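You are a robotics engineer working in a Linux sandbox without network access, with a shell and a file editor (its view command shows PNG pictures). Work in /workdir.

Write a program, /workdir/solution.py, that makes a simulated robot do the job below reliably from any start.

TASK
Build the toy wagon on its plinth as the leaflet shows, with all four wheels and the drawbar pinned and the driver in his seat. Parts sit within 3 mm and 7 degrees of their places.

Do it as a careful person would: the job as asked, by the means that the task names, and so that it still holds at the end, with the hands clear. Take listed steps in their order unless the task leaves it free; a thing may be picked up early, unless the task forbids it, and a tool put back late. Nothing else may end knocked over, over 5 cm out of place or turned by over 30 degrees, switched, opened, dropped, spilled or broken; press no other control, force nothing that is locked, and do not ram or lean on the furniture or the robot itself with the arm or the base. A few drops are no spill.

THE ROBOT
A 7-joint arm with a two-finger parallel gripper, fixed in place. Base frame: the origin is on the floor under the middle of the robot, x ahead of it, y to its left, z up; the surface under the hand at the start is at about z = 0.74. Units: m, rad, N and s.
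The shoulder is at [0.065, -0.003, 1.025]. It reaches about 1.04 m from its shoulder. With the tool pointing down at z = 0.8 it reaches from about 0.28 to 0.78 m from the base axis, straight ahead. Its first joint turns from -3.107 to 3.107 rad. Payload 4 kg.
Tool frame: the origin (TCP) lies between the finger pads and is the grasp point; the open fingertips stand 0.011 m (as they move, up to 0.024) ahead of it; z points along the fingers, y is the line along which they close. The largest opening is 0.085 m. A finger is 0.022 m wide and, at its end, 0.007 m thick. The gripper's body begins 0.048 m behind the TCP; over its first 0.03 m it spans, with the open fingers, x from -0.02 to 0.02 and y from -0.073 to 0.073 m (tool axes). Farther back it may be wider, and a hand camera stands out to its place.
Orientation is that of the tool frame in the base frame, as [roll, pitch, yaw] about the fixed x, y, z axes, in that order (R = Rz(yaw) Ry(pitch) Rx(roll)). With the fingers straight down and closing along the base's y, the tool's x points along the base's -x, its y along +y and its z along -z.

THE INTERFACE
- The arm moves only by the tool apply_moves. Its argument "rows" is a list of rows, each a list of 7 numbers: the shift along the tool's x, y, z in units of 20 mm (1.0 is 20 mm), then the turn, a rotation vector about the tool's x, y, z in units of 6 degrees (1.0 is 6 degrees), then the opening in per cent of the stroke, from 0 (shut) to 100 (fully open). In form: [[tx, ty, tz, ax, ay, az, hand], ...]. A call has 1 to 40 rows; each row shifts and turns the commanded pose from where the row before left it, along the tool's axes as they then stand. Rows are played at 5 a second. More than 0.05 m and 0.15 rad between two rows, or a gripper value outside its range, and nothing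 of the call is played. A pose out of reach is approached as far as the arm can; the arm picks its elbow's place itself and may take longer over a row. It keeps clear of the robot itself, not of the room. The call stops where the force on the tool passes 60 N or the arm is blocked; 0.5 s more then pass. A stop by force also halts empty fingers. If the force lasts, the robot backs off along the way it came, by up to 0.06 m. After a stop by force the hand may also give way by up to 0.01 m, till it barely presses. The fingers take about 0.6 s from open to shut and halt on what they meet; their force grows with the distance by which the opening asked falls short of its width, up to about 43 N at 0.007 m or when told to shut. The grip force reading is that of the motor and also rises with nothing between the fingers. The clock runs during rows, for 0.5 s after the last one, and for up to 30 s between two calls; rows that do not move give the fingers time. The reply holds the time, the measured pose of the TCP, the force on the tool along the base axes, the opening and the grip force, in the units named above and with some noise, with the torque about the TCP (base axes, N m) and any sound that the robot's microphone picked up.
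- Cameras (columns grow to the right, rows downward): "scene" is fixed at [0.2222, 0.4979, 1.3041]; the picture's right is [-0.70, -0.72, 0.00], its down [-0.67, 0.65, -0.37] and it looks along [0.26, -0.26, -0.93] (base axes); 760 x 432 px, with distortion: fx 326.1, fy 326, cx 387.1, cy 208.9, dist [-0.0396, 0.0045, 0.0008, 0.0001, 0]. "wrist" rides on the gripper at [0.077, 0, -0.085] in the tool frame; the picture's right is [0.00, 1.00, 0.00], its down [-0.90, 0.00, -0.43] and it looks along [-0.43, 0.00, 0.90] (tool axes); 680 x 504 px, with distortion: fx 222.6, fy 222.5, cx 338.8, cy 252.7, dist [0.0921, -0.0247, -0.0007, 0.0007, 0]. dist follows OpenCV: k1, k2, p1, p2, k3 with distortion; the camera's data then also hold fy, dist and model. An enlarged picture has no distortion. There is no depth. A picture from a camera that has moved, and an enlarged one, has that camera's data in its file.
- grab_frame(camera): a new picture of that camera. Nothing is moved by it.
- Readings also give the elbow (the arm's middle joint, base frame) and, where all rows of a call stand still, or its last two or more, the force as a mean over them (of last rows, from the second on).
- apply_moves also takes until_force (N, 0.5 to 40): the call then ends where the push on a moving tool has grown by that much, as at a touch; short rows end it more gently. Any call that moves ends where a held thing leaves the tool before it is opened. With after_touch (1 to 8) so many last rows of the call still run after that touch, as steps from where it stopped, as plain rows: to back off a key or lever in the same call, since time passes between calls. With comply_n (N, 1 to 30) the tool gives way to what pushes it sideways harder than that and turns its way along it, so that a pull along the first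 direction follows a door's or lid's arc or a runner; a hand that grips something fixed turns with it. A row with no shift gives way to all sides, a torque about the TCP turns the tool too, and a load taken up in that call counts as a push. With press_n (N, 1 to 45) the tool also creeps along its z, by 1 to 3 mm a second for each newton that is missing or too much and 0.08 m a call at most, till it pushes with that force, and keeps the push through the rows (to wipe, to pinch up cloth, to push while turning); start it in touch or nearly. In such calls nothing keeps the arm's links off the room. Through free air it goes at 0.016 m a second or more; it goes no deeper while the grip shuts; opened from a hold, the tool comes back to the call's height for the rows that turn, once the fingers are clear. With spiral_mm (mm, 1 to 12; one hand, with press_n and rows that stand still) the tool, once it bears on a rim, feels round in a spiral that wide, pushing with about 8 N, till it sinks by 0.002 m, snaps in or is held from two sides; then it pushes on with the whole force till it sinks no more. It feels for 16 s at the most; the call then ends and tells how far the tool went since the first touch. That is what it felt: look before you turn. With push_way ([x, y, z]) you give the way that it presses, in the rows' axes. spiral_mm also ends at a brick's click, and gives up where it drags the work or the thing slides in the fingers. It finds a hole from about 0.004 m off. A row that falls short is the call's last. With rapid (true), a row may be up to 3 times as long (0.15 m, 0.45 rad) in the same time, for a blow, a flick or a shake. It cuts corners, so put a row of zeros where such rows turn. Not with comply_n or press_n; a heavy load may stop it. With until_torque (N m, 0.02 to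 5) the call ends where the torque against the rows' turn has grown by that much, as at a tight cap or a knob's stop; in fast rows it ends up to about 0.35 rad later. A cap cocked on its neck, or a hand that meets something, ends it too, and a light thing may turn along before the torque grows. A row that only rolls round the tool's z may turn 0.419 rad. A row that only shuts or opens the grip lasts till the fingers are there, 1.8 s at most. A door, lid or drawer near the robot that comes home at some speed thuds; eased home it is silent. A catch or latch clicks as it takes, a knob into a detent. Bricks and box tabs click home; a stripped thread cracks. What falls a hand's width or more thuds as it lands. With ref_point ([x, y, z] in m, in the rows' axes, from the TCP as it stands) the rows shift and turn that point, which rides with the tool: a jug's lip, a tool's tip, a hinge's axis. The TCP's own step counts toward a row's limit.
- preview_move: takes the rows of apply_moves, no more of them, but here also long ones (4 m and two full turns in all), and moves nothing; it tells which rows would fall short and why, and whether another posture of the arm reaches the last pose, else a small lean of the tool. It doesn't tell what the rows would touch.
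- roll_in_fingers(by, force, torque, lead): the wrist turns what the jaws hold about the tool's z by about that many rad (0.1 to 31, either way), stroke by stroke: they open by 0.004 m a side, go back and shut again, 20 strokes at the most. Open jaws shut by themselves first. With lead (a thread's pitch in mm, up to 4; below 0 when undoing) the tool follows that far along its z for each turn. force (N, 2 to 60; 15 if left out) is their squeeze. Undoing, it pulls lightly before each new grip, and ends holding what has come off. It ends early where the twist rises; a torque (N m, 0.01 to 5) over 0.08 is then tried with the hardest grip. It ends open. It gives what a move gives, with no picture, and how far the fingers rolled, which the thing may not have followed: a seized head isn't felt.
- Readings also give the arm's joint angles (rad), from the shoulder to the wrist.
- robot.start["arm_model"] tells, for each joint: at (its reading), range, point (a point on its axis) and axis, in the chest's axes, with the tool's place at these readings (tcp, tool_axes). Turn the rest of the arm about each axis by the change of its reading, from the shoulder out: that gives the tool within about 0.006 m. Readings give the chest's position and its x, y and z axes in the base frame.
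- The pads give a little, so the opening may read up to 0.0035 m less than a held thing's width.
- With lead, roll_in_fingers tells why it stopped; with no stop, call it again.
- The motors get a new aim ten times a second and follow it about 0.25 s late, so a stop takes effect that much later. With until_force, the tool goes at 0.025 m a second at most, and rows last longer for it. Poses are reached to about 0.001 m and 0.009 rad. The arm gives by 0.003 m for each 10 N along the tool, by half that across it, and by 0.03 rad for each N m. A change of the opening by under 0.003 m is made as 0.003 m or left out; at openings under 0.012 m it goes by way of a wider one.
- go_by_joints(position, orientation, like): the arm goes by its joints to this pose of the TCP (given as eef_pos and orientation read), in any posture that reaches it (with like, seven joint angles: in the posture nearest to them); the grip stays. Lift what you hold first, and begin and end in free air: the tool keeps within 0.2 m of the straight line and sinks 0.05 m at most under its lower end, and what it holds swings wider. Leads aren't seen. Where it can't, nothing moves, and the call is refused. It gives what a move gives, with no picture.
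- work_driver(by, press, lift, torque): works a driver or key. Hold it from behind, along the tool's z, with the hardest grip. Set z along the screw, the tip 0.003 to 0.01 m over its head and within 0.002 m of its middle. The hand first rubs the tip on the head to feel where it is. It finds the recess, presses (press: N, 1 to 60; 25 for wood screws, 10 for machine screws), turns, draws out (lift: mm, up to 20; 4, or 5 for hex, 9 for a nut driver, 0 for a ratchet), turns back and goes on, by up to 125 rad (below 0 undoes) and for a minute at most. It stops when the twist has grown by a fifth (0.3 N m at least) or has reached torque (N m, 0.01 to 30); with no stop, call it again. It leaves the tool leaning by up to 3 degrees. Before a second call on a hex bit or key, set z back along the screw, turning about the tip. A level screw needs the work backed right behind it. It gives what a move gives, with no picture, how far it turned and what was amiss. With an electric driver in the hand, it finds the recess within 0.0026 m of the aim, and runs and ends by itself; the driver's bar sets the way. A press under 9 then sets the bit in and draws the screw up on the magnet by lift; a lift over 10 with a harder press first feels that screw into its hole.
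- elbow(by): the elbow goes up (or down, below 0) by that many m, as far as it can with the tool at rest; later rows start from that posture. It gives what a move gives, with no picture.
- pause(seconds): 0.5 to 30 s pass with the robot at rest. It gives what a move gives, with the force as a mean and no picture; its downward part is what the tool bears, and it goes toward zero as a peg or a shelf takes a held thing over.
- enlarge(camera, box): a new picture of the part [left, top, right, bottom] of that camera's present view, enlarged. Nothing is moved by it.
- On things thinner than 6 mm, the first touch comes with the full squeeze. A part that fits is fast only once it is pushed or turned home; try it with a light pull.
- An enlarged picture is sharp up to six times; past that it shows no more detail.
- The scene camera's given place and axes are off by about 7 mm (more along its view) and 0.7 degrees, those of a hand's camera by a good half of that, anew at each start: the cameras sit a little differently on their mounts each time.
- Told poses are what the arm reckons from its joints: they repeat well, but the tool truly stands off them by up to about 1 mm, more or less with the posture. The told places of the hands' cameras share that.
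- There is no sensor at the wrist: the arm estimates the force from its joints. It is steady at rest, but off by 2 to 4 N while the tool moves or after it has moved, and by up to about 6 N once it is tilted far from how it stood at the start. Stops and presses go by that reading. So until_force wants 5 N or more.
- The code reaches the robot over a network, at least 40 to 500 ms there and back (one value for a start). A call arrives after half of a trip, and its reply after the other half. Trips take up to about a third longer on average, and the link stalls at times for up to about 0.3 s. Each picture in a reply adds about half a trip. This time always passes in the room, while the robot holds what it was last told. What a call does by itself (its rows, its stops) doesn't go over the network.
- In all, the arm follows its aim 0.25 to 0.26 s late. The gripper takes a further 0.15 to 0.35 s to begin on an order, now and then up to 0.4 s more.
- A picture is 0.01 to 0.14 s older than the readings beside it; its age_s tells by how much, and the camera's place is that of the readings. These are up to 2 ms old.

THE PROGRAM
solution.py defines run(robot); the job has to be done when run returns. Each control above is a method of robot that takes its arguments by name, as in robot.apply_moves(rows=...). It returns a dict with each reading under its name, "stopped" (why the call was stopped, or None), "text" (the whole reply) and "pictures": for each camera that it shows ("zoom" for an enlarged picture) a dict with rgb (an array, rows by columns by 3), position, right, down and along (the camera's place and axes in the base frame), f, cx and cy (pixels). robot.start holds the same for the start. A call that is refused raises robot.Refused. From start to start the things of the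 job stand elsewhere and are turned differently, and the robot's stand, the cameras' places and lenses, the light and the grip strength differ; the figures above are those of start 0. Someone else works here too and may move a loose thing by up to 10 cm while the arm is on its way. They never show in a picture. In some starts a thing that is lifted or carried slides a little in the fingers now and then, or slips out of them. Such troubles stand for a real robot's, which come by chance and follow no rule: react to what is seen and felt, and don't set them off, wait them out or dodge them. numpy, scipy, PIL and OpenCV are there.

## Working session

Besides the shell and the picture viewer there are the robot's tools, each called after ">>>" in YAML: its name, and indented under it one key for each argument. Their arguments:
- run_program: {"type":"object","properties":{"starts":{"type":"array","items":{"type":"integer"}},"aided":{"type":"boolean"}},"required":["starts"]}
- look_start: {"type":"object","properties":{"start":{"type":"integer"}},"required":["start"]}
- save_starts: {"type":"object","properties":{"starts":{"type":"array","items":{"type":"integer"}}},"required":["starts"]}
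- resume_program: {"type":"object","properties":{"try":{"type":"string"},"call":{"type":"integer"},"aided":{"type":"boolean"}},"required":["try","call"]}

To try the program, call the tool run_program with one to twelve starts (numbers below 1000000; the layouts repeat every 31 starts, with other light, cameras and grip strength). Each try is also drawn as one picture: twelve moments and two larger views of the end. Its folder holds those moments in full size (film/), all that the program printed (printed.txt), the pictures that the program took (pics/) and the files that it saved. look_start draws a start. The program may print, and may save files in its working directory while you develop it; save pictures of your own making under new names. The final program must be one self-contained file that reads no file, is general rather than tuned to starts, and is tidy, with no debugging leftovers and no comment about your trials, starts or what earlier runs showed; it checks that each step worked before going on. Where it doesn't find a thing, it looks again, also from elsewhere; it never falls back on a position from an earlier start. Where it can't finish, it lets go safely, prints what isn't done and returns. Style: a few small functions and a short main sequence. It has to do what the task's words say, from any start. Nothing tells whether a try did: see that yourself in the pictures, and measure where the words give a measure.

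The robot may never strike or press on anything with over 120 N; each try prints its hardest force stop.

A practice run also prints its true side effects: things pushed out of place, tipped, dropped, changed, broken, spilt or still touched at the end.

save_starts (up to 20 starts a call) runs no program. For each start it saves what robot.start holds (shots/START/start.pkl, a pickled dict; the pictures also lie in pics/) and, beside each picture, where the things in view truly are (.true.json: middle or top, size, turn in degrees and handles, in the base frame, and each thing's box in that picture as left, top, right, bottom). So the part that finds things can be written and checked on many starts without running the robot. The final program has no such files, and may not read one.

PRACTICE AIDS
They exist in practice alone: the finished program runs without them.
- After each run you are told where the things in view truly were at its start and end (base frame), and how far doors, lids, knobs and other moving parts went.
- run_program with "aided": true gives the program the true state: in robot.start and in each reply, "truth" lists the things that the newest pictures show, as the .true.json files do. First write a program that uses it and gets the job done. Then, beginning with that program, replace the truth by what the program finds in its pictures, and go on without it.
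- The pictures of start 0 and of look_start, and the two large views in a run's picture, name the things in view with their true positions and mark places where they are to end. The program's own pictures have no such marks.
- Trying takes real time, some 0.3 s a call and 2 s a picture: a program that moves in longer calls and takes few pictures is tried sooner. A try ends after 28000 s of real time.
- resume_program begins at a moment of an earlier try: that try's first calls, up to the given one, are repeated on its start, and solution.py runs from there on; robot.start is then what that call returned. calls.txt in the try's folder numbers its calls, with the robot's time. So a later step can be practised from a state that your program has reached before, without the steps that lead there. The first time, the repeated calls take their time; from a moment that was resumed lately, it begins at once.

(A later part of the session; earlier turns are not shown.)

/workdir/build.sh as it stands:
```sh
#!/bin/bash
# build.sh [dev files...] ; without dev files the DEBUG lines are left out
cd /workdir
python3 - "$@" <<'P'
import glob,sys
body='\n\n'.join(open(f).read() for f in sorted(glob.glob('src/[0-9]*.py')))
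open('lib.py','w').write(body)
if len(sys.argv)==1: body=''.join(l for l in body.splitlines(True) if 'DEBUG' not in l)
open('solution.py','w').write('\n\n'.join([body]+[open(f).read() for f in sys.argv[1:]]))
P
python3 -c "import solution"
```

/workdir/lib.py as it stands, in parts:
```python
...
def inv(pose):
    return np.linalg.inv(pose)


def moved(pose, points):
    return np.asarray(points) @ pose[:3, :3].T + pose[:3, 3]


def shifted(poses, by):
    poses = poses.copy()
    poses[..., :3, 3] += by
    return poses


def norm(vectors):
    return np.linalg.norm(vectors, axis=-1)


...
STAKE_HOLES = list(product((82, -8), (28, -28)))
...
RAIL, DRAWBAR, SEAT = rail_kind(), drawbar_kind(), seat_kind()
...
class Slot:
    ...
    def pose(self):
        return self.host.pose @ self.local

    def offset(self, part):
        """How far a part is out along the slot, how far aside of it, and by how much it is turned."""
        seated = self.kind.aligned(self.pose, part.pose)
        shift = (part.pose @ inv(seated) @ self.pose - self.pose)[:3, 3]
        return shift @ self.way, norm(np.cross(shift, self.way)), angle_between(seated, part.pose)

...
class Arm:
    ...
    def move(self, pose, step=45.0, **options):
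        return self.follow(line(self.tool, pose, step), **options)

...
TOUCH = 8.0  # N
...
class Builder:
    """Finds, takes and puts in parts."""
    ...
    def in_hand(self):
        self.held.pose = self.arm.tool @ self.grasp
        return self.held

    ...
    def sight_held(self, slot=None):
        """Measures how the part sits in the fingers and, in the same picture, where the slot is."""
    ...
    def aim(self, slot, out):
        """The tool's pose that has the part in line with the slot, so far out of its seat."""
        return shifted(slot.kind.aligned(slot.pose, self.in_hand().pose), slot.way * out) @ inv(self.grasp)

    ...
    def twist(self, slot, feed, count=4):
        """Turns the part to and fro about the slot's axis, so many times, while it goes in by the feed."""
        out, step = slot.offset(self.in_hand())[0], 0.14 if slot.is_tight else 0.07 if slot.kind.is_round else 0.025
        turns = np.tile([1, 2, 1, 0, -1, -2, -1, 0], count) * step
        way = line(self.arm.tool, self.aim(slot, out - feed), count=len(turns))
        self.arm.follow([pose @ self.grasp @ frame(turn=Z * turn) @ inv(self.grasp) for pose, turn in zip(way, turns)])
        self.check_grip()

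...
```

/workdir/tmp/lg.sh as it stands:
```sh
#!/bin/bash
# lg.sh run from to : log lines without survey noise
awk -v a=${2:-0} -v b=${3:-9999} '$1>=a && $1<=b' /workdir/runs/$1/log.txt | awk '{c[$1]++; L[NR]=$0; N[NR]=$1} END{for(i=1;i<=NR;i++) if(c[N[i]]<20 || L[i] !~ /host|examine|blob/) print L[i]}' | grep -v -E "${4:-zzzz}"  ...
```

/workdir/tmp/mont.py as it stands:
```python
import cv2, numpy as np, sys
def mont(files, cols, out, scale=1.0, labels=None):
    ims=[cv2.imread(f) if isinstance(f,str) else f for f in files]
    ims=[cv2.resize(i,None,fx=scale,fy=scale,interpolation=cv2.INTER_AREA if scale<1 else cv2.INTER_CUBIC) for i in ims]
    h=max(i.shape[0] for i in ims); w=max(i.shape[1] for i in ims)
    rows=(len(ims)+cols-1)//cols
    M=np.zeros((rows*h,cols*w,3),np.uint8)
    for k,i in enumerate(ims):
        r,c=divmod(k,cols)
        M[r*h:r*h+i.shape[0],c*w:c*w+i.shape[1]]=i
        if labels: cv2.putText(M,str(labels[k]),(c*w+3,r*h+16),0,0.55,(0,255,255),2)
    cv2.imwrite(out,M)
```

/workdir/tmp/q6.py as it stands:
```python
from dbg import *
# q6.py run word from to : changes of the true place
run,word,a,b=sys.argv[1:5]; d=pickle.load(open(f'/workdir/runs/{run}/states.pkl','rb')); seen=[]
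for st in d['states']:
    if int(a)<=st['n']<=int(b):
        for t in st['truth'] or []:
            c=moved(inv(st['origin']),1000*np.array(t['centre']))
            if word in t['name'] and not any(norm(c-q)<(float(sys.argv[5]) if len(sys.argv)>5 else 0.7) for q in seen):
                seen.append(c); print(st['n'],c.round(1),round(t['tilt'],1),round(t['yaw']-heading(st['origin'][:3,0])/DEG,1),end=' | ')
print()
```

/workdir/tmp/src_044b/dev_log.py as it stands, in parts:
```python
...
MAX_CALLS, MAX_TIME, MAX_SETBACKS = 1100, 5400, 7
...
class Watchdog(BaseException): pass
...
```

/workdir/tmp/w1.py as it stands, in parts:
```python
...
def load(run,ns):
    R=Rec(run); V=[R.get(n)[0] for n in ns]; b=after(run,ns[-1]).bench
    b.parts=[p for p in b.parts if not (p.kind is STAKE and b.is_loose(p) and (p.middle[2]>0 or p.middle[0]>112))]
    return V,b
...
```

```bash
cd /workdir; grep -E "examine stake|Setback|STEP|Shove|pushed|shut|route" runs/049_start6216/log.txt | grep -v -E "examine stake \[ *-?[0-9.]+ +(29|30|34)[0-9]" | sed -E 's/ +/ /g; s/\.0\b//g; s/\[ /[/g' | cut -c1-90 | awk '$1>1505 && $1<1720 {printf "%s; ", $0}'; cd tmp; python3 q6.py 049_start6216 stake 1495 1720 2.5
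```

```text
1509 STEP 13 stake; 1509 Shove stake [27. -48. -31.] [-23. -13. 0.] [0.19 -0.32 -0.93]; 1518 STEP 13 stake; 1518 route 33.7 [([36, -122, -56], 117, [-143, 151, -56]), ([-143, 151, -56], 16, [-7, -28; 1522 STEP 13 stake; 1522 route 33.7 [([36, -122, -55], 116, [-143, 151, -56]), ([-143, 151, -56], 16, [-7, -28; 1528 shut 9.6 of 10 [-0.4 -0.3 -0.3] [-1.2 1.6 -0.2]; 1535 STEP 13 stake; 1535 route 16.6 [([-177, 210, -56], 16, [-7, -28, -12])]; 1540 STEP 13 stake; 1540 route 16.6 [([-176, 211, -56], 16, [-7, -28, -12])]; 1546 shut 14.8 of 15 [-0. -0.1 -0.3] [-0.1 -1.1 0.1]; 1553 pushed [-0.3 0.5 0.3] of 12 [-1.1 -0.8 1.8]; 1557 examine stake [-8. -27. -12.] [-1.3 0.5 0.8] 0.84; 1562 examine stake [82. 28. -12.] [8. 0.9 21.4] 0.2; 1567 examine stake [82. 29. -12.] [3.6 1.6 21. ] 0.2; 1567 examine stake [82. -28. -12.] [-0.1 0.1 0.4] 0.91; 1567 examine stake [-8. 28. -12.] [0.2 0.5 0.6] 0.91; 1567 examine stake [-8. -28. -12.] [0. 0.2 0.2] 0.83; 1579 Setback: the stake has left its place; 1595 examine stake [82. 28. -12.] [8.3 1.3 23.7] 0.19; 1595 examine stake [82. -28. -12.] [-0.1 0. 0.3] 0.9; 1595 examine stake [-8. 28. -12.] [0.2 0.6 0.8] 0.88; 1595 examine stake [-8. -28. -12.] [0.1 0.3 0.3] 0.85; 1595 STEP 10 stake; 1595 Shove stake [124. 155. -68.] [-3. 54. 0.] [0.5 -0.29 -0.82]; 1605 STEP 10 stake; 1605 route 36.7 [([119, 232, -68], 86, [-153, 131, -56]), ([-153, 131, -56], 16, [82, 28, ; 1611 shut 68 of 68 [1.7 -0.3 -1.3] [-0.8 0.2 -0.4]; 1618 STEP 10 stake; 1618 route 16.9 [([-189, 189, -55], 16, [82, 28, -12])]; 1623 STEP 10 stake; 1623 route 16.4 [([-151, 132, -56], 16, [82, 28, -12])]; 1629 shut 14.8 of 15 [-0.1 0.5 -0.3] [-0.8 -2.3 -0.2]; 1636 pushed [-0.2 0.3 0.1] of 12 [-0.1 -1.6 0.6]; 1640 examine stake [82. 29. -12.] [-0.8 0.4 0.6] 0.83; 1644 examine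 stake [82. 28. -12.] [0.2 0.5 0.6] 0.88; 1644 examine stake [82. -28. -12.] [-0.1 0.2 0.4] 0.88; 1644 examine stake [-8. 29. -12.] [0.2 0.4 0.4] 0.9; 1644 examine stake [-8. -27. -12.] [0. 0.2 0.3] 0.87; 1644 STEP 14 side rail; 1650 STEP 14 side rail; 1654 STEP 14 side rail; 1654 route 11.5 [([-31, -281, -58], 7, [37, 29, 49])]; 1660 shut 20 of 20 [-0.5 0.4 0.4] [-1.3 0.2 -1.1]; 1667 pushed [3.5 0.6 0.5] of 12 [-0.6 0. 1.1]; 1669 pushed [-0.4 0.6 0.2] of 12 [-0.5 -0. 5.5]; 1677 examine stake [82. 28. -12.] [0. 0.3 0.3] 0.84; 1677 examine stake [82. -28. -12.] [0. 0.1 0.3] 0.88; 1677 examine stake [-8. 28. -12.] [0. 0.2 0.3] 0.84; 1677 examine stake [-8. -28. -12.] [7.7 0.5 20.5] 0.24; 1681 examine stake [-8. -28. -12.] [-3.3 3.3 4.4] 0.14; 1693 Setback: the stake has left its place; 1705 examine stake [82. 28. -12.] [0.1 0.3 0.4] 0.82; 1705 examine stake [82. -28. -12.] [0.2 0.1 0.4] 0.9; 1705 examine stake [-8. 28. -12.] [0.2 0.7 1.3] 0.86; 1705 examine stake [-8. -28. -12.] [8. 0.4 21.2] 0.21; 1705 STEP 13 stake; 1705 route 20.7 [([-122, -167, -56], 36, [-8, -28, -12])]; 1709 STEP 13 stake; 1709 route 20.9 [([-165, -220, -56], 36, [-8, -28, -12])]; 1715 shut 14.8 of 15 [0.2 0.4 -0.5] [-1.6 1.8 -2.6]; 1495 [ 27.3 -49.2 -30.7] 155 -120.9 | 1495 [ 81.9 -28.1  22.3] 0 -101.9 | 1495 [122.7 154.8 -66.7] 90 3.1 | 1495 [-7.9 27.6 22.3] 0 78.1 | 1513 [ 24.8 -85.9 -49.7] 104 -149.9 | 1514 [ 25.9 -90.2 -54.7] 90 -161.9 | 1529 [ 26.6 -89.5 -42.7] 90 -161.9 | 1530 [-159.7  180.5  -27.7] 91 30.1 | 1531 [-161.1  180.6  -43.7] 90 30.1 | 1532 [-159.7  180.5  -55.7] 90 30.1 | 1548 [ -6.  -27.8  59.3] 179 -147.9 | 1549 [ -8.2 -28.3  41.3] 179 -147.9 | 1551 [ -6.7 -27.   39.3] 179 -147.9 | 1552 [ -7.4 -27.7  36.3] 180 -147.9 | 1553 [ -7.4 -27.7  22.3] 180 -147.9 | 1599 [120.  197.5 -67.7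] 90 0.1 | 1612 [120.6 196.7 -56.7] 90 0.1 | 1613 [-171.7  160.8  -29.7] 90 33.1 | 1614 [-171.1  158.6  -45.7] 90 33.1 | 1615 [-171.   160.   -55.7] 90 30.1 | 1616 [-168.1  161.2  -54.7] 90 -149.9 | 1630 [-168.1  161.2  -43.7] 90 -149.9 | 1631 [82.9 28.5 61.3] 180 -55.9 | 1632 [82.8 27.1 41.3] 179 -56.9 | 1634 [82.9 28.5 38.3] 179 -56.9 | 1636 [82.2 29.3 22.3] 180 -56.9 | 1667 [-142.1 -194.2  -54.7] 90 -219.9 | 1716 [-142.8 -193.5  -43.7] 90 -219.9 | 
```

```bash
cd /workdir && grep -E "Setback|STEP|Shove|pushed|shut|examine stake \[ *-?[0-9.]+ +-?2[6-9]\. " runs/044_start6216/log.txt | sed -E 's/ +/ /g; s/\.0\b//g; s/\[ /[/g' | cut -c1-90 | awk '$1>1290 && $1<1500 {printf "%s; ", $0}'; cd tmp; python3 q6.py 044_start6216 stake 1330 1495 2.5; ./lg.sh 049_start6216 1660 1672; sed -n '1660,1672p' ../runs/049_start6216/calls.txt
```

```text
1295 STEP 10 stake; 1301 shut 14.8 of 15 [0.3 -0.5 -0.3] [-1.1 -0.4 0. ]; 1305 Setback: MADE stake; 1318 examine stake [82. 28. -12.] [10.9 0.9 22.2] 0.22; 1318 STEP 10 stake; 1324 shut 14.8 of 15 [0.2 -0.6 0. ] [-0.7 0.8 -0.8]; 1331 pushed [0.5 0.7 0.2] of 12 [-1.7 0.7 1.8]; 1335 examine stake [82. 29. -12.] [-1. 0.3 0.3] 0.94; 1335 STEP 11 stake; 1341 shut 14.8 of 15 [-0.3 0.2 0.1] [-0.4 -0.1 -1. ]; 1348 pushed [0.4 0.8 0.3] of 12 [0.7 -0.3 0.6]; 1352 examine stake [82. -27. -12.] [-0.2 3.2 3.3] 0.84; 1356 examine stake [82. -27. -12.] [0.1 0.1 0.4] 0.85; 1356 STEP 12 stake; 1362 shut 14.8 of 15 [-0. 0. -0.5] [-2.2 0.9 -0.4]; 1367 Setback: MADE stake; 1380 examine stake [82. 28. -12.] [-0.2 0.4 1. ] 0.84; 1380 examine stake [82. -28. -12.] [0. 0.3 0.3] 0.9; 1380 examine stake [-8. 28. -12.] [8.5 1. 22.1] 0.24; 1380 STEP 12 stake; 1384 STEP 12 stake; 1390 shut 14.8 of 15 [-0.2 -0. -0.1] [0. -0.8 -3.3]; 1397 pushed [0.4 0.5 0.4] of 12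 [-2.4 0.9 5.2]; 1401 examine stake [-7. 29. -12.] [0.2 0.2 0.3] 0.9; 1401 STEP 13 stake; 1405 STEP 13 stake; 1411 shut 14.8 of 15 [0.4 -0.5 -0.3] [-1.2 0.7 -0.2]; 1418 STEP 13 stake; 1423 STEP 13 stake; 1429 shut 14.8 of 15 [0.2 -0. -0.5] [0. -1.6 0.7]; 1436 pushed [12. 0.4 0.1] of 12 [-0.9 1.6 -2.7]; 1438 pushed [11.7 0.3 0.3] of 12 [-2. 0.9 -4. ]; 1443 pushed [10.6 1.1 0.2] of 12 [-2.3 2.1 -4. ]; 1445 pushed [0.9 0.6 0.1] of 12 [-2.3 1.7 -2.3]; 1449 examine stake [-8. -27. -12.] [-6.7 1.4 13.5] 0.35; 1454 examine stake [-7. -28. -12.] [10.8 3.3 24.7] 0.29; 1454 STEP 13 stake; 1462 STEP 13 stake; 1466 STEP 13 stake; 1472 shut 14.8 of 15 [-0.1 -0.3 0.1] [-1.4 1. 0.9]; 1479 STEP 13 stake; 1484 STEP 13 stake; 1490 shut 14.8 of 15 [0.2 -0.4 -0.6] [-0.2 -1.3 -0.1]; 1494 Setback: MADE stake; 1330 [-42.2 344.  -25.7] 0 -89.9 | 1330 [  2.5 344.5 -25.7] 0 -89.9 | 1330 [82.2 29.3 35.3] 0 -13.9 | 1330 [40.3 16.6  8.3] 90 -101.9 | 1331 [81.5 28.6 22.3] 0 -13.9 | 1342 [  2.5 344.5   0.3] 0 -89.9 | 1343 [ 83.4 -26.8  61.3] 0 -89.9 | 1344 [ 81.9 -28.1  40.3] 0 -89.9 | 1346 [ 82.7 -26.   38.3] 0 -89.9 | 1347 [ 82.6 -27.5  35.3] 0 -89.9 | 1348 [ 82.6 -27.5  22.3] 1 -89.9 | 1363 [-42.9 344.7   0.3] 0 -89.9 | 1365 [-26.3 111.1  50.3] 6 -112.9 | 1366 [ -5.1 140.1 -54.7] 90 -213.9 | 1391 [39.6 17.3 21.3] 90 -101.9 | 1392 [-8.5 28.4 60.3] 0 61.1 | 1393 [-6.5 27.5 41.3] 0 61.1 | 1396 [-8.5 28.4 35.3] 0 61.1 | 1397 [-7.2 26.9 22.3] 1 61.1 | 1412 [ -5.8 140.9 -42.7] 90 -213.9 | 1413 [-159.8  179.1  -28.7] 90 -147.9 | 1414 [-159.8  179.1  -43.7] 90 -147.9 | 1415 [-158.4  179.   -55.7] 90 -150.9 | 1416 [-155.5  180.2  -54.7] 90 30.1 | 1430 [-155.5  180.2  -42.7] 90 30.1 | 1431 [ -8.  -25.5  61.3] 1 -108.9 | 1432 [ -5.9 -26.4  40.3] 0 -108.9 | 1435 [ -8.  -25.5  35.3] 3 -108.9 | 1441 [ -8.1 -26.9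  38.3] 1 -107.9 | 1443 [ -6.7 -27.   33.3] 0 -107.9 | 1444 [ -7.3 -26.3  30.3] 4 -108.9 | 1445 [ -7.3 -26.3  23.3] 4 -108.9 | 1446 [ -5.4 -29.9  24.3] 4 -104.9 | 1446 [112.3  95.3 -24.7] 165 -26.9 | 1447 [  19.3 -103.9  -54.7] 90 -186.9 | 1447 [122.7 154.8 -66.7] 90 3.1 | 1473 [  19.3 -103.9  -43.7] 90 -186.9 | 1477 [-162.7  177.9  -54.7] 90 30.1 | 1491 [-162.1  177.1  -42.7] 90 30.1 | 1492 [ 11.6 -50.9  42.3] 178 -150.9 | 1493 [ 27.3 -49.2 -30.7] 155 -120.9 | 
1660 shut 20 of 20 [-0.5 0.4 0.4] [-1.3 0.2 -1.1]
1664 (loose [1. -0.2 -1. ] [0. -0.2 0.4] 0.92 0.84
1664 in hand [0.2 -0.2 -0.1] [-0.6 -0.6 0.3] 0.84 1
1664 host [0.2 1. -0.1] 0.06 1
1667 pushed [3.5 0.6 0.5] of 12 [-0.6 0. 1.1]
1669 pushed [-0.4 0.6 0.2] of 12 [-0.5 -0. 5.5]
1660 3694.1 s apply_moves
1661 3695.3 s apply_moves
1662 3699.0 s apply_moves
1663 3700.6 s apply_moves
1664 3700.8 s enlarge
1665 3702.0 s apply_moves
1666 3703.3 s apply_moves
1667 3705.9 s apply_moves
1668 3709.7 s apply_moves
1669 3711.0 s apply_moves
1670 3712.6 s apply_moves
1671 3714.1 s apply_moves
1672 3715.3 s apply_moves
```

```bash
cd /workdir/tmp && export OMP_NUM_THREADS=1 && cat > j1.py <<'E'
from dbg import *
import collections,re
C=collections.Counter(); N=collections.Counter(); big=[]
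for d in sorted(glob.glob('/workdir/runs/0[234][0-9]_start*')):
    try: S=pickle.load(open(d+'/states.pkl','rb'))['states']; L=open(d+'/log.txt').read().splitlines()
    except Exception: continue
    steps=[(int(l.split()[0]),int(l.split()[2])) for l in L if re.match(r' *\d+ STEP',l)]
    prev={}; seen=set()
    for st in S:
        step=([s for n,s in steps if n<st['n']] or [-1])[-1]
        if step<10 or not st['truth']: continue
        if step not in seen: seen.add(step); N[step]+=1
        cur={}
        for t in st['truth']:
            if 'stake' in t['name']:
                c=moved(inv(st['origin']),1000*np.array(t['centre']))
                for h,hole in enumerate(STAKE_HOLES):
                    if norm(c[:2]-hole)<12 and 5<c[2]<45 and 10+h<step: cur[h]=(c,t['yaw'],t['tilt'])
        for h in cur:
            if h in prev:
                dy=abs((cur[h][1]-prev[h][1]+180)%360-180); dz=cur[h][0][2]-prev[h][0][2]
                if dy>8 or abs(dz)>1.5: C[step,h]+=1; big.append((d.split('/')[-1],st['n'],step,h,round(dy),round(dz,1),bool(st['held'])))
        prev=cur
print(N); print(sorted(C.items())); print(len(big)); print(big[:60])
E
python3 j1.py | sed -E 's/np.float64//g; s/_start/:/g' | cut -c1-3500
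```

```text
Counter({13: 57, 11: 55, 12: 55, 10: 54, 14: 48, 15: 46, 16: 45, 17: 41})
[((11, 0), 6), ((12, 0), 1), ((13, 0), 1), ((13, 1), 4), ((13, 2), 2), ((14, 0), 1), ((14, 1), 3), ((14, 2), 4), ((14, 3), 2), ((15, 0), 1), ((15, 1), 3), ((15, 3), 6), ((17, 1), 1)]
35
[('023:4', 657, 15, 3, 19, (0.0), True), ('023:6', 601, 14, 3, 13, (7.0), True), ('023:6', 601, 14, 2, 17, (0.0), True), ('023:6', 623, 15, 3, 0, (-3.0), True), ('026:19', 708, 15, 3, 13, (0.0), True), ('026:19', 708, 15, 1, 28, (0.0), True), ('026:19', 708, 15, 0, 10, (0.0), True), ('031:13', 604, 15, 3, 20, (0.0), True), ('031:8', 607, 14, 2, 9, (0.0), True), ('036:16', 725, 14, 2, 12, (0.0), True), ('036:16', 726, 14, 1, 15, (0.0), True), ('036:26', 719, 14, 2, 10, (0.0), True), ('041:10', 533, 13, 1, 43, (0.0), True), ('041:10', 533, 13, 0, 47, (0.0), True), ('041:21', 551, 12, 0, 10, (0.0), True), ('041:8', 868, 15, 3, 19, (0.0), True), ('042:0', 927, 15, 1, 10, (0.0), True), ('044:6202', 697, 11, 0, 0, (3.0), True), ('044:6202', 698, 11, 0, 0, (7.0), True), ('044:6202', 701, 11, 0, 1, (-3.0), True), ('044:6202', 705, 11, 0, 1, (-3.0), True), ('044:6202', 708, 11, 0, 1, (6.0), True), ('044:6202', 709, 11, 0, 18, (-6.0), False), ('044:6202', 1192, 15, 1, 13, (0.0), True), ('044:6205', 854, 14, 1, 12, (5.0), True), ('044:6208', 818, 13, 2, 18, (0.0), False), ('044:6208', 818, 13, 1, 24, (0.0), False), ('044:6213', 1094, 17, 1, 9, (0.0), False), ('044:6216', 1446, 13, 1, 32, (1.0), False), ('044:6216', 1446, 13, 2, 20, (0.0), False), ('044:6216', 1447, 13, 1, 21, (-1.0), False), ('044:6230', 837, 14, 1, 32, (0.0), True), ('044:6230', 837, 14, 3, 23, (0.0), True), ('044:6230', 837, 14, 0, 13, (0.0), True), ('044:6230', 858, 15, 3, 27, (6.0), True)]
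```

```bash
cd /workdir/runs && for a in 023_start4:657 023_start6:601 026_start19:708 031_start13:604 031_start8:607 036_start16:725 036_start26:719 041_start8:868 042_start0:927 044_start6202:1192 044_start6205:854 044_start6230:837 044_start6230:858 041_start10:533 041_start21:551; do r=${a%:*}; n=${a#*:}; echo "$a $(awk -v n=$n '$1>=n-1 && $1<=n+2 && /pushed/' $r/log.txt | sed -E 's/ +/ /g' | tr '\n' ';')"; done; echo; for d in 031_* 036_* 041_* 044_*; do awk '/STEP/{s=$3; f=1} /pushed/ && (s==14||s==15) && f{print; f=0}' $d/log.txt; done | sed -E 's/.*pushed \[ *([-0-9.]+) +([-0-9.]+).*/\1\/\2/' | sort -n | tr '\n' ' '
```

```text
023_start4:657  657 pushed [0.7 1.1 0.5] of 12.0 [-0.3 1.6 1.9];
023_start6:601  601 pushed [0.1 0.4 0.3] of 12.0 [-0.6 -0.1 2.1];
026_start19:708  708 pushed [3.2 0.4 0.5] of 12.0 [-1.9 0.2 5.1]; 709 pushed [2. 0.4 0.3] of 12.0 [-1.5 1.2 10.2];
031_start13:604  604 pushed [2.3 1.7 0.6] of 12.0 [-1.5 0.2 6.9]; 606 pushed [0.1 0.4 0.2] of 12.0 [1.9 0.1 8.9];
031_start8:607  607 pushed [2.2 0.6 0.6] of 12.0 [ 1.1 -0.6 8.1]; 609 pushed [-0.3 0.6 0.2] of 12.0 [ 0.1 -0.5 8.3];
036_start16:725  725 pushed [1.9 0.8 0.4] of 12.0 [-1.3 -1.1 1.6]; 727 pushed [-2.5 0.3 0.1] of 12.0 [-0.5 -1.4 -0.5];
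036_start26:719  719 pushed [1.8 1.8 0.6] of 12.0 [-0.4 2.2 5.8]; 721 pushed [-0.1 0.7 0.2] of 12.0 [-1.4 1.7 9.8];
041_start8:868  868 pushed [1.5 0.2 0.6] of 12.0 [1.5 0.8 4.8]; 870 pushed [0.3 0.2 0.4] of 12.0 [-1.3 -0.2 9.1];
042_start0:927  927 pushed [0.7 0.8 0.1] of 12.0 [-2. 1.2 2.5];
044_start6202:1192 1192 pushed [1.3 0. 0.4] of 12.0 [0.1 2.3 6.3];
044_start6205:854 
044_start6230:837  837 pushed [1.2 0.9 0.2] of 12.0 [-1.7 -1.3 3.9];
044_start6230:858 
041_start10:533 
041_start21:551 

-0.5/0.5 -0.3/0.4 -0.1/0.3 -0.1/0.6 -0.1/0.7 -0.1/0.8 -0./0.7 0./0.9 0.2/0.6 0.2/0.7 0.2/0.8 0.3/0.6 0.4/0.2 0.4/0.4 0.4/1. 0.5/0.4 0.5/0.6 0.5/0.6 0.5/0.6 0.5/0.7 0.5/0.7 0.5/0.8 0.5/0.8 0.5/0.9 0.6/0.1 0.6/0.2 0.6/0.2 0.6/0.3 0.6/0.4 0.6/0.5 0.6/0.6 0.6/0.7 0.6/0.9 0.7/0.2 0.7/0.2 0.7/0.2 0.7/0.3 0.7/0.4 0.7/0.8 0.8/0.2 0.8/0.2 0.8/0.2 0.8/0.3 0.8/0.3 0.8/0.3 0.8/0.4 0.8/0.6 0.8/0.6 0.8/0.7 1./0.4 1./0.5 1./0.7 1./1.1 1.1/0.3 1.1/0.4 1.1/0.9 1.2/0.9 1.3/0. 1.5/0.2 1.6/0.3 1.6/0.8 1.8/0.2 1.8/0.3 1.8/1.8 1.9/0.8 2.2/0.6 2.3/1.7 
```

```bash
cd /workdir/tmp && export OMP_NUM_THREADS=1 && ls ../runs | grep -E "^0(37|38|39|40)" && cat > j2.py <<'E'
from dbg import *
for d in sys.argv[1:]:
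    S=pickle.load(open(f'/workdir/runs/{d}/states.pkl','rb'))['states']; prev={}; big=[]
    for st in S:
        cur={}
        for t in st['truth'] or []:
            if 'stake' in t['name']:
                c=moved(inv(st['origin']),1000*np.array(t['centre']))
                for h,hole in enumerate(STAKE_HOLES):
                    if norm(c[:2]-hole)<12 and 5<c[2]<45: cur[h]=(c,t['yaw'],t['tilt'])
        for h in cur:
            if h in prev:
                dy=abs((cur[h][1]-prev[h][1]+180)%360-180); dz=cur[h][0][2]-prev[h][0][2]
                if dy>5 or abs(dz)>1.5: big.append((st['n'],h,round(dy),round(float(dz),1)))
        prev=cur
    print(d,len(S),len(prev),big)
E
python3 j2.py $(ls ../runs | grep -E "^0(37|38|39|40)"); sed -n '/def EXPERIMENT\|def exp/,$p' ../runs/040_*/solution.py | head -40; for r in 039 040; do grep pushed ../runs/${r}_*/log.txt | sed -E 's/.*pushed \[ *([-0-9.]+) +([-0-9.]+).*/\1\/\2/' | tr '\n' ' '; echo; done
```

```text
037_start26
038_start26
039_start26
040_start26
037_start26 121 3 [(720, 0, 12, 0.0), (839, 0, 0, 7.0)]
038_start26 16 4 []
039_start26 3 4 []
040_start26 241 4 []
def EXPERIMENT(B):
    slot=B.bench.places[14]; arm=B.arm; rng=np.random.default_rng(3); o=inv(arm.origin)
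    def state():
        T=[(t['name'].split()[-1],moved(o,1000*np.array(t['centre'])),t) for t in S['truth']]
        st=sorted([(round(c[1]/28),round(c[0]/45),*c.round(1),t['yaw']) for n,c,t in T if n=='stake'])
        r=[c for n,c,t in T if n=='rail' and c[2]>0]
        return np.array(st)[:,2:],(r[0]-B.in_hand().middle if r else np.zeros(3))
    first,ref=state()
    for k in range(100):
        outs=(3,-0.8) if k<40 else (-0.8,)
        for out in outs: ok=arm.move(B.aim(slot,out),1.5,until_force=TOUCH)
        short=slot.offset(B.in_hand())[0]; f=arm.force[2]
        now,r=state(); d=now-first if now.shape==first.shape else now
        arm.move(shifted(B.aim(slot,14),np.r_[rng.normal(size=2)*0.4,0]),3,until_force=25)
        last,r2=state(); 
        print(f'  k{k} short {short:.1f} f {f:.1f} free',np.abs(d[:2,:3]).max(axis=1).round(1),d[:2,3],'rail',(r-ref).round(1),'z',last[:,2])
        if norm(r2-ref)>1.5: B.sight_held(slot); arm.move(B.aim(slot,14)); _,ref=state()
        if np.abs(last[:,2]-22).max()>3: print('ended',k,last.tolist()); break
```

```bash
cd /workdir && cat > src/dev_x.py <<'E'
RESUME = ('044_start6219', 959)
MAX_CALLS=900; MAX_TIME=3000; MAX_SETBACKS=4
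_push = Builder.push_in
def trial(B, slot, force):
    if slot.kind is not RAIL: return _push(B, slot, force)
    arm=B.arm; rng=np.random.default_rng(3); o=inv(arm.origin)
    def state():
        T=[(t['name'].split()[-1],moved(o,1000*np.array(t['centre'])),t) for t in S['truth']]
        st=np.full((4,5),np.nan)
        for h,hole in enumerate(STAKE_HOLES):
            for n,c,t in T:
                if n=='stake' and norm(c[:2]-hole)<12 and c[2]>5: st[h]=*(c-(*hole,22.3)),t['yaw'],t['tilt']
        r=[c for n,c,t in T if n=='rail' and c[2]>0]
        return st,(r[0] if r else np.zeros(3))
    for k in range(120):
        off=np.r_[rng.normal(size=2)*0.7,0]
        arm.move(shifted(B.aim(slot,19),np.r_[rng.normal(size=2)*4,0]),5)
        arm.move(shifted(B.aim(slot,14),off),1.5,until_force=TOUCH)
        a,r0=state(); r0=r0-B.in_hand().middle
        arm.move(shifted(B.aim(slot,-0.8),off),1.5,until_force=TOUCH)
        short=slot.offset(B.in_hand())[0]; f=arm.force; b,r=state(); lat=(B.in_hand().middle-slot.pose[:3,3])[:2]
        arm.move(shifted(arm.tool,Z*(16-short)),3,until_force=25)
        c,r2=state(); r2=r2-B.in_hand().middle
        print(f'  k{k} short {short:.1f} lat',lat.round(1),'f',f.round(0),'yaw',(b-a)[:,3],(c-b)[:,3],'tilt',b[:,4],'z',c[:,2].round(0))
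        if norm(r2-r0)>1.8: B.sight_held(slot)
        if not np.abs(c[[0,2],2]).max()<3: print('ended',k); break
    raise Watchdog('done')
Builder.push_in = trial
E
./build.sh src/dev_log.py src/dev_x.py
```

```text
(no output)
```

>>> resume_program:
  try: "044_start6219"
  call: 959
  aided: true

```text
start 6219: the program ran to its end; ended at 2613 s after 73 calls; force stops 0; side effects: wagon rail1 is still touched; picture: runs/050_start6219/film.png
truly, at the start (base frame, m): wooden linchpin middle [0.245, 0.348, 0.759], turned 50.0 degrees; wooden linchpin middle [0.287, 0.156, 0.757], turned -112.0 degrees; wooden linchpin middle [0.087, 0.425, 0.759], turned 117.0 degrees; wooden linchpin middle [0.443, 0.052, 0.759], turned -164.0 degrees; wooden linchpin middle [0.713, -0.038, 0.759], turned 107.0 degrees; wagon wheel middle [0.287, 0.402, 0.783], turned 45.0 degrees; wagon wheel middle [0.35, 0.466, 0.783], turned 45.0 degrees; wagon wheel middle [0.563, 0.126, 0.783], turned 45.0 degrees; wagon wheel middle [0.626, 0.19, 0.783], turned 45.0 degrees; turned stake middle [0.188, 0.516, 0.789], turned -45.0 degrees; turned stake middle [0.22, 0.548, 0.789], turned -45.0 degrees; turned stake middle [0.22, 0.484, 0.789], turned -45.0 degrees; turned stake middle [0.252, 0.516, 0.789], turned -45.0 degrees; side rail middle [0.655, 0.036, 0.757], turned 85.0 degrees; side rail middle [0.64, 0.144, 0.757], turned -44.0 degrees; drawbar middle [0.161, 0.601, 0.757], turned 127.0 degrees
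truly, at the end (base frame, m): wooden linchpin middle [0.362, 0.311, 0.79], turned 81.0 degrees; wooden linchpin middle [0.449, 0.399, 0.79], turned -123.0 degrees; wooden linchpin middle [0.399, 0.238, 0.812], turned -17.0 degrees; wooden linchpin middle [0.472, 0.202, 0.79], turned -100.0 degrees; wooden linchpin middle [0.559, 0.29, 0.79], turned 146.0 degrees; wagon wheel middle [0.374, 0.299, 0.787], turned 45.0 degrees; wagon wheel middle [0.462, 0.387, 0.787], turned -135.0 degrees; wagon wheel middle [0.461, 0.213, 0.787], turned 45.0 degrees; wagon wheel middle [0.547, 0.302, 0.787], turned 45.0 degrees; turned stake middle [0.436, 0.314, 0.837], turned -56.0 degrees; turned stake middle [0.539, 0.339, 0.837], turned -45.0 degrees; turned stake middle [0.475, 0.275, 0.837], turned -86.0 degrees; turned stake middle [0.499, 0.378, 0.842], turned -92.0 degrees; side rail middle [0.469, 0.347, 0.876], turned 135.0 degrees; side rail middle [0.64, 0.144, 0.757], turned -44.0 degrees; drawbar middle [0.371, 0.21, 0.792], turned -45.0 degrees
1032:ended 3 | 1032:WATCHDOG done | 73 calls 202s cpu 58s
```

```bash
cd /workdir && grep " k[0-9]" runs/050_start6219/log.txt | sed -E 's/ +/ /g'
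```

```text
1020 k0 short 0.2 lat [ 1. -1.6] f [0. 2. 2.] yaw [0. 0. 0. 0.] [0. 0. 0. 0.] tilt [2. 0. 2. 0.] z [-0. -0. -0. -0.]
1024 k1 short 0.0 lat [0.2 0.2] f [ 2. 0. -0.] yaw [0. 0. 0. 0.] [0. 0. 0. 0.] tilt [0. 0. 0. 0.] z [-0. -0. -0. -0.]
1028 k2 short 5.7 lat [-0.1 1.8] f [-1. -1. 0.] yaw [ 0. 0. -4. 0.] [0. 0. 0. 0.] tilt [0. 0. 1. 0.] z [-0. -0. -0. -0.]
1032 k3 short 4.0 lat [ 1.8 -0.3] f [ 0. -0. 9.] yaw [ 0. 0. -1. 0.] [-2. 0. -6. 0.] tilt [2. 0. 3. 0.] z [ 5. -0. -0. -0.]
```

```bash
cd /workdir && python3 - <<'E'
s=open('src/dev_x.py').read()
s=s.replace("        arm.move(shifted(arm.tool,Z*(16-short)),3,until_force=25)\n","        arm.move(B.aim(slot,1),1.5,until_force=TOUCH); B.twist(slot,-13,2)\n")
s=s.replace("        if not np.abs(c[[0,2],2]).max()<3: print('ended',k); break\n","""        for _ in range(3):
            if not np.abs(state()[0][[0,2],2]).max()<2: B.twist(slot,12,2); B.twist(slot,-13,4)
        if not np.abs(state()[0][[0,2],2]).max()<3: print('ended',k); break
""").replace("size=2)*0.7","size=2)*0.45")
open('src/dev_x.py','w').write(s)
E
./build.sh src/dev_log.py src/dev_x.py
```

```text
(no output)
```

>>> resume_program:
  try: "044_start6219"
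  call: 959
  aided: true

```text
start 6219: the program ran to its end; ended at 3910 s after 658 calls; force stops 0; side effects: wagon rail1 is still touched; picture: runs/051_start6219/film.png
truly, at the start (base frame, m): wooden linchpin middle [0.245, 0.348, 0.759], turned 50.0 degrees; wooden linchpin middle [0.287, 0.156, 0.757], turned -112.0 degrees; wooden linchpin middle [0.087, 0.425, 0.759], turned 117.0 degrees; wooden linchpin middle [0.443, 0.052, 0.759], turned -164.0 degrees; wooden linchpin middle [0.713, -0.038, 0.759], turned 107.0 degrees; wagon wheel middle [0.287, 0.402, 0.783], turned 45.0 degrees; wagon wheel middle [0.35, 0.466, 0.783], turned 45.0 degrees; wagon wheel middle [0.563, 0.126, 0.783], turned 45.0 degrees; wagon wheel middle [0.626, 0.19, 0.783], turned 45.0 degrees; turned stake middle [0.188, 0.516, 0.789], turned -45.0 degrees; turned stake middle [0.22, 0.548, 0.789], turned -45.0 degrees; turned stake middle [0.22, 0.484, 0.789], turned -45.0 degrees; turned stake middle [0.252, 0.516, 0.789], turned -45.0 degrees; side rail middle [0.655, 0.036, 0.757], turned 85.0 degrees; side rail middle [0.64, 0.144, 0.757], turned -44.0 degrees; drawbar middle [0.161, 0.601, 0.757], turned 127.0 degrees
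truly, at the end (base frame, m): wooden linchpin middle [0.363, 0.312, 0.79], turned 81.0 degrees; wooden linchpin middle [0.45, 0.399, 0.79], turned -123.0 degrees; wooden linchpin middle [0.399, 0.239, 0.812], turned -17.0 degrees; wooden linchpin middle [0.472, 0.202, 0.79], turned -100.0 degrees; wooden linchpin middle [0.56, 0.29, 0.79], turned 146.0 degrees; wagon wheel middle [0.375, 0.3, 0.787], turned 45.0 degrees; wagon wheel middle [0.462, 0.387, 0.787], turned -135.0 degrees; wagon wheel middle [0.461, 0.214, 0.787], turned 45.0 degrees; wagon wheel middle [0.548, 0.302, 0.787], turned 45.0 degrees; turned stake middle [0.436, 0.315, 0.837], turned -11.0 degrees; turned stake middle [0.539, 0.339, 0.837], turned -45.0 degrees; turned stake middle [0.475, 0.275, 0.837], turned -74.0 degrees; turned stake middle [0.499, 0.379, 0.837], turned -72.0 degrees; side rail middle [0.468, 0.346, 0.877], turned 135.0 degrees; side rail middle [0.64, 0.144, 0.757], turned -44.0 degrees; drawbar middle [0.371, 0.211, 0.792], turned -45.0 degrees
1617:WATCHDOG done | 658 calls 2876s cpu 52s
```

```bash
cd /workdir && grep -c " k[0-9]" runs/051_start6219/log.txt; grep " k[0-9]" runs/051_start6219/log.txt | sed -E 's/ +/ /g; s/-0\./0./g; s/\[ /[/g' | grep -v "short 0.* yaw \[0. 0. 0. 0.\]" | cut -c1-130 | head -40
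```

```text
120
1096 k15 short 1.5 lat [0.3 0.3] f [-1. 1. 5.] yaw [0. 0. 0. 0.] [1. 0. 0. 0.] tilt [0. 0. 0. 0.] z [0. 0. 0. 0.]
1101 k16 short 1.2 lat [0.6 0.2] f [0. 1. 2.] yaw [0. 0. 0. 0.] [1. 0. 1. 0.] tilt [0. 0. 0. 0.] z [0. 0. 0. 0.]
1106 k17 short 1.5 lat [0.9 0.7] f [-1. 0. 2.] yaw [0. 0. 0. 0.] [1. 0. 0. 0.] tilt [1. 0. 0. 0.] z [0. 0. 0. 0.]
1111 k18 short 1.6 lat [0.7 0.4] f [0. 0. 4.] yaw [0. 0. 0. 0.] [-1. 0. 2. 0.] tilt [0. 0. 0. 0.] z [0. 0. 0. 0.]
1116 k19 short 1.6 lat [1.1 0.5] f [0. 2. 2.] yaw [0. 0. 0. 0.] [1. 0. 1. 0.] tilt [0. 0. 0. 0.] z [0. 0. 0. 0.]
1121 k20 short 1.8 lat [1.6 0.5] f [-2. 1. 3.] yaw [0. 0. 0. 0.] [-1. 0. 3. 0.] tilt [1. 0. 1. 0.] z [0. 0. 0. 0.]
1126 k21 short 1.5 lat [0.8 0.4] f [-1. 0. 4.] yaw [0. 0. 0. 0.] [0. 0. 0. 0.] tilt [0. 0. 0. 0.] z [0. 0. 0. 0.]
1131 k22 short 1.5 lat [0.6 0.5] f [-1. 1. 3.] yaw [0. 0. 0. 0.] [1. 0. 0. 0.] tilt [0. 0. 0. 0.] z [0. 0. 0. 0.]
1136 k23 short 1.5 lat [0.8 0.1] f [1. 1. 3.] yaw [0. 0. 0. 0.] [0. 0. 1. 0.] tilt [0. 0. 0. 0.] z [0. 0. 0. 0.]
1141 k24 short 1.5 lat [0.7 0.9] f [1. 0. 1.] yaw [0. 0. 0. 0.] [-1. 0. 1. 0.] tilt [0. 0. 0. 0.] z [0. 0. 0. 0.]
1146 k25 short 1.3 lat [0.3 0.3] f [0. 1. 2.] yaw [0. 0. 0. 0.] [0. 0. 1. 0.] tilt [0. 0. 0. 0.] z [0. 0. 0. 0.]
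1151 k26 short 1.3 lat [0.2 0. ] f [1. 0. 1.] yaw [0. 0. 0. 0.] [1. 0. 0. 0.] tilt [0. 0. 0. 0.] z [0. 0. 0. 0.]
1156 k27 short 1.4 lat [0.3 1.1] f [2. -1. 1.] yaw [0. 0. 0. 0.] [0. 0. 0. 0.] tilt [0. 0. 1. 0.] z [0. 0. 0. 0.]
1161 k28 short 1.3 lat [0.2 0.3] f [0. 0. 0.] yaw [0. 0. 0. 0.] [0. 0. 0. 0.] tilt [0. 0. 0. 0.] z [0. 0. 0. 0.]
1166 k29 short 1.5 lat [0.7 0.2] f [1. -1. 1.] yaw [0. 0. 0. 0.] [1. 0. 0. 0.] tilt [0. 0. 0. 0.] z [0. 0. 0. 0.]
1171 k30 short 1.5 lat [0.3 0.3] f [-2. -1. 2.] yaw [0. 0. 0. 0.] [1. 0. 0. 0.] tilt [0. 0. 0. 0.] z [0. 0. 0. 0.]
1176 k31 short 1.4 lat [1.2 0.2] f [0. 0. 3.] yaw [0. 0. 0. 0.] [-1. 0. 1. 0.] tilt [0. 0. 1. 0.] z [0. 0. 0. 0.]
1181 k32 short 1.4 lat [1.6 0.3] f [-2. 0. 4.] yaw [1. 0. 0. 0.] [-1. 0. 0. 0.] tilt [1. 0. 1. 0.] z [0. 0. 0. 0.]
1186 k33 short 1.3 lat [0.1 0. ] f [0. 1. 1.] yaw [0. 0. 1. 0.] [0. 0. 0. 0.] tilt [0. 0. 0. 0.] z [0. 0. 0. 0.]
1191 k34 short 1.4 lat [0.3 0.3] f [-1. 1. 1.] yaw [0. 0. 0. 0.] [1. 0. -1. 0.] tilt [0. 0. 0. 0.] z [0. 0. 0. 0.]
1196 k35 short 1.4 lat [0.5 0.3] f [0. -1. 3.] yaw [0. 0. 0. 0.] [0. 0. 0. 0.] tilt [0. 0. 0. 0.] z [0. 0. 0. 0.]
1201 k36 short 1.2 lat [0.2 0.8] f [1. 2. 2.] yaw [0. 0. 0. 0.] [0. 0. 0. 0.] tilt [1. 0. 0. 0.] z [0. 0. 0. 0.]
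1206 k37 short 1.4 lat [0.8 0.1] f [0. 0. 3.] yaw [0. 0. 0. 0.] [0. 0. 0. 0.] tilt [0. 0. 0. 0.] z [0. 0. 0. 0.]
1211 k38 short 1.2 lat [0. 0.6] f [2. 1. 2.] yaw [0. 0. 0. 0.] [0. 0. 0. 0.] tilt [0. 0. 0. 0.] z [0. 0. 0. 0.]
1216 k39 short 1.5 lat [0.4 0.4] f [0. 1. 2.] yaw [0. 0. 0. 0.] [0. 0. 1. 0.] tilt [1. 0. 0. 0.] z [0. 0. 0. 0.]
1221 k40 short 1.3 lat [0.5 0. ] f [-1. 0. 3.] yaw [0. 0. 0. 0.] [-1. 0. 0. 0.] tilt [0. 0. 0. 0.] z [0. 0. 0. 0.]
1226 k41 short 1.5 lat [0.7 0.1] f [-1. 2. 4.] yaw [0. 0. 0. 0.] [-1. 0. 2. 0.] tilt [0. 0. 1. 0.] z [0. 0. 0. 0.]
1231 k42 short 1.3 lat [0.2 0.2] f [1. 2. 3.] yaw [0. 0. 0. 0.] [0. 0. 0. 0.] tilt [0. 0. 0. 0.] z [0. 0. 0. 0.]
1236 k43 short 1.1 lat [0.9 0. ] f [-1. -1. 4.] yaw [0. 0. 0. 0.] [0. 0. 1. 0.] tilt [0. 0. 0. 0.] z [0. 0. 0. 0.]
1241 k44 short 1.2 lat [0. 0.] f [0. 0. 2.] yaw [0. 0. 0. 0.] [0. 0. 0. 0.] tilt [0. 0. 0. 0.] z [0. 0. 0. 0.]
1246 k45 short 1.3 lat [1.4 0.5] f [0. -1. 3.] yaw [0. 0. 0. 0.] [0. 0. 2. 0.] tilt [1. 0. 1. 0.] z [0. 0. 0. 0.]
1251 k46 short 1.1 lat [0.5 0.5] f [0. 1. 3.] yaw [0. 0. 0. 0.] [0. 0. 1. 0.] tilt [0. 0. 0. 0.] z [0. 0. 0. 0.]
1256 k47 short 1.5 lat [0.3 0.8] f [0. 0. 2.] yaw [0. 0. 0. 0.] [0. 0. 0. 0.] tilt [0. 0. 0. 0.] z [0. 0. 0. 0.]
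1261 k48 short 1.5 lat [0.3 0.5] f [0. -1. 3.] yaw [0. 0. 0. 0.] [1. 0. 1. 0.] tilt [0. 0. 0. 0.] z [0. 0. 0. 0.]
1266 k49 short 1.4 lat [0.2 0.1] f [0. -1. 2.] yaw [0. 0. 0. 0.] [0. 0. 0. 0.] tilt [0. 0. 0. 0.] z [0. 0. 0. 0.]
1271 k50 short 1.4 lat [1.1 0.2] f [0. 1. 2.] yaw [0. 0. 0. 0.] [0. 0. 1. 0.] tilt [0. 0. 1. 0.] z [0. 0. 0. 0.]
1276 k51 short 1.3 lat [0.3 0.4] f [0. 0. 1.] yaw [0. 0. 0. 0.] [-1. 0. 0. 0.] tilt [0. 0. 1. 0.] z [0. 0. 0. 0.]
1281 k52 short 1.3 lat [0.4 0.1] f [-2. 2. 2.] yaw [0. 0. 0. 0.] [0. 0. 0. 0.] tilt [1. 0. 0. 0.] z [0. 0. 0. 0.]
1286 k53 short 1.4 lat [0.2 0.2] f [-1. 0. 3.] yaw [0. 0. 0. 0.] [0. 0. 1. 0.] tilt [0. 0. 0. 0.] z [0. 0. 0. 0.]
1291 k54 short 1.2 lat [0.8 0.2] f [1. 2. 1.] yaw [0. 0. 0. 0.] [0. 0. 0. 0.] tilt [1. 0. 0. 0.] z [0. 0. 0. 0.]
```

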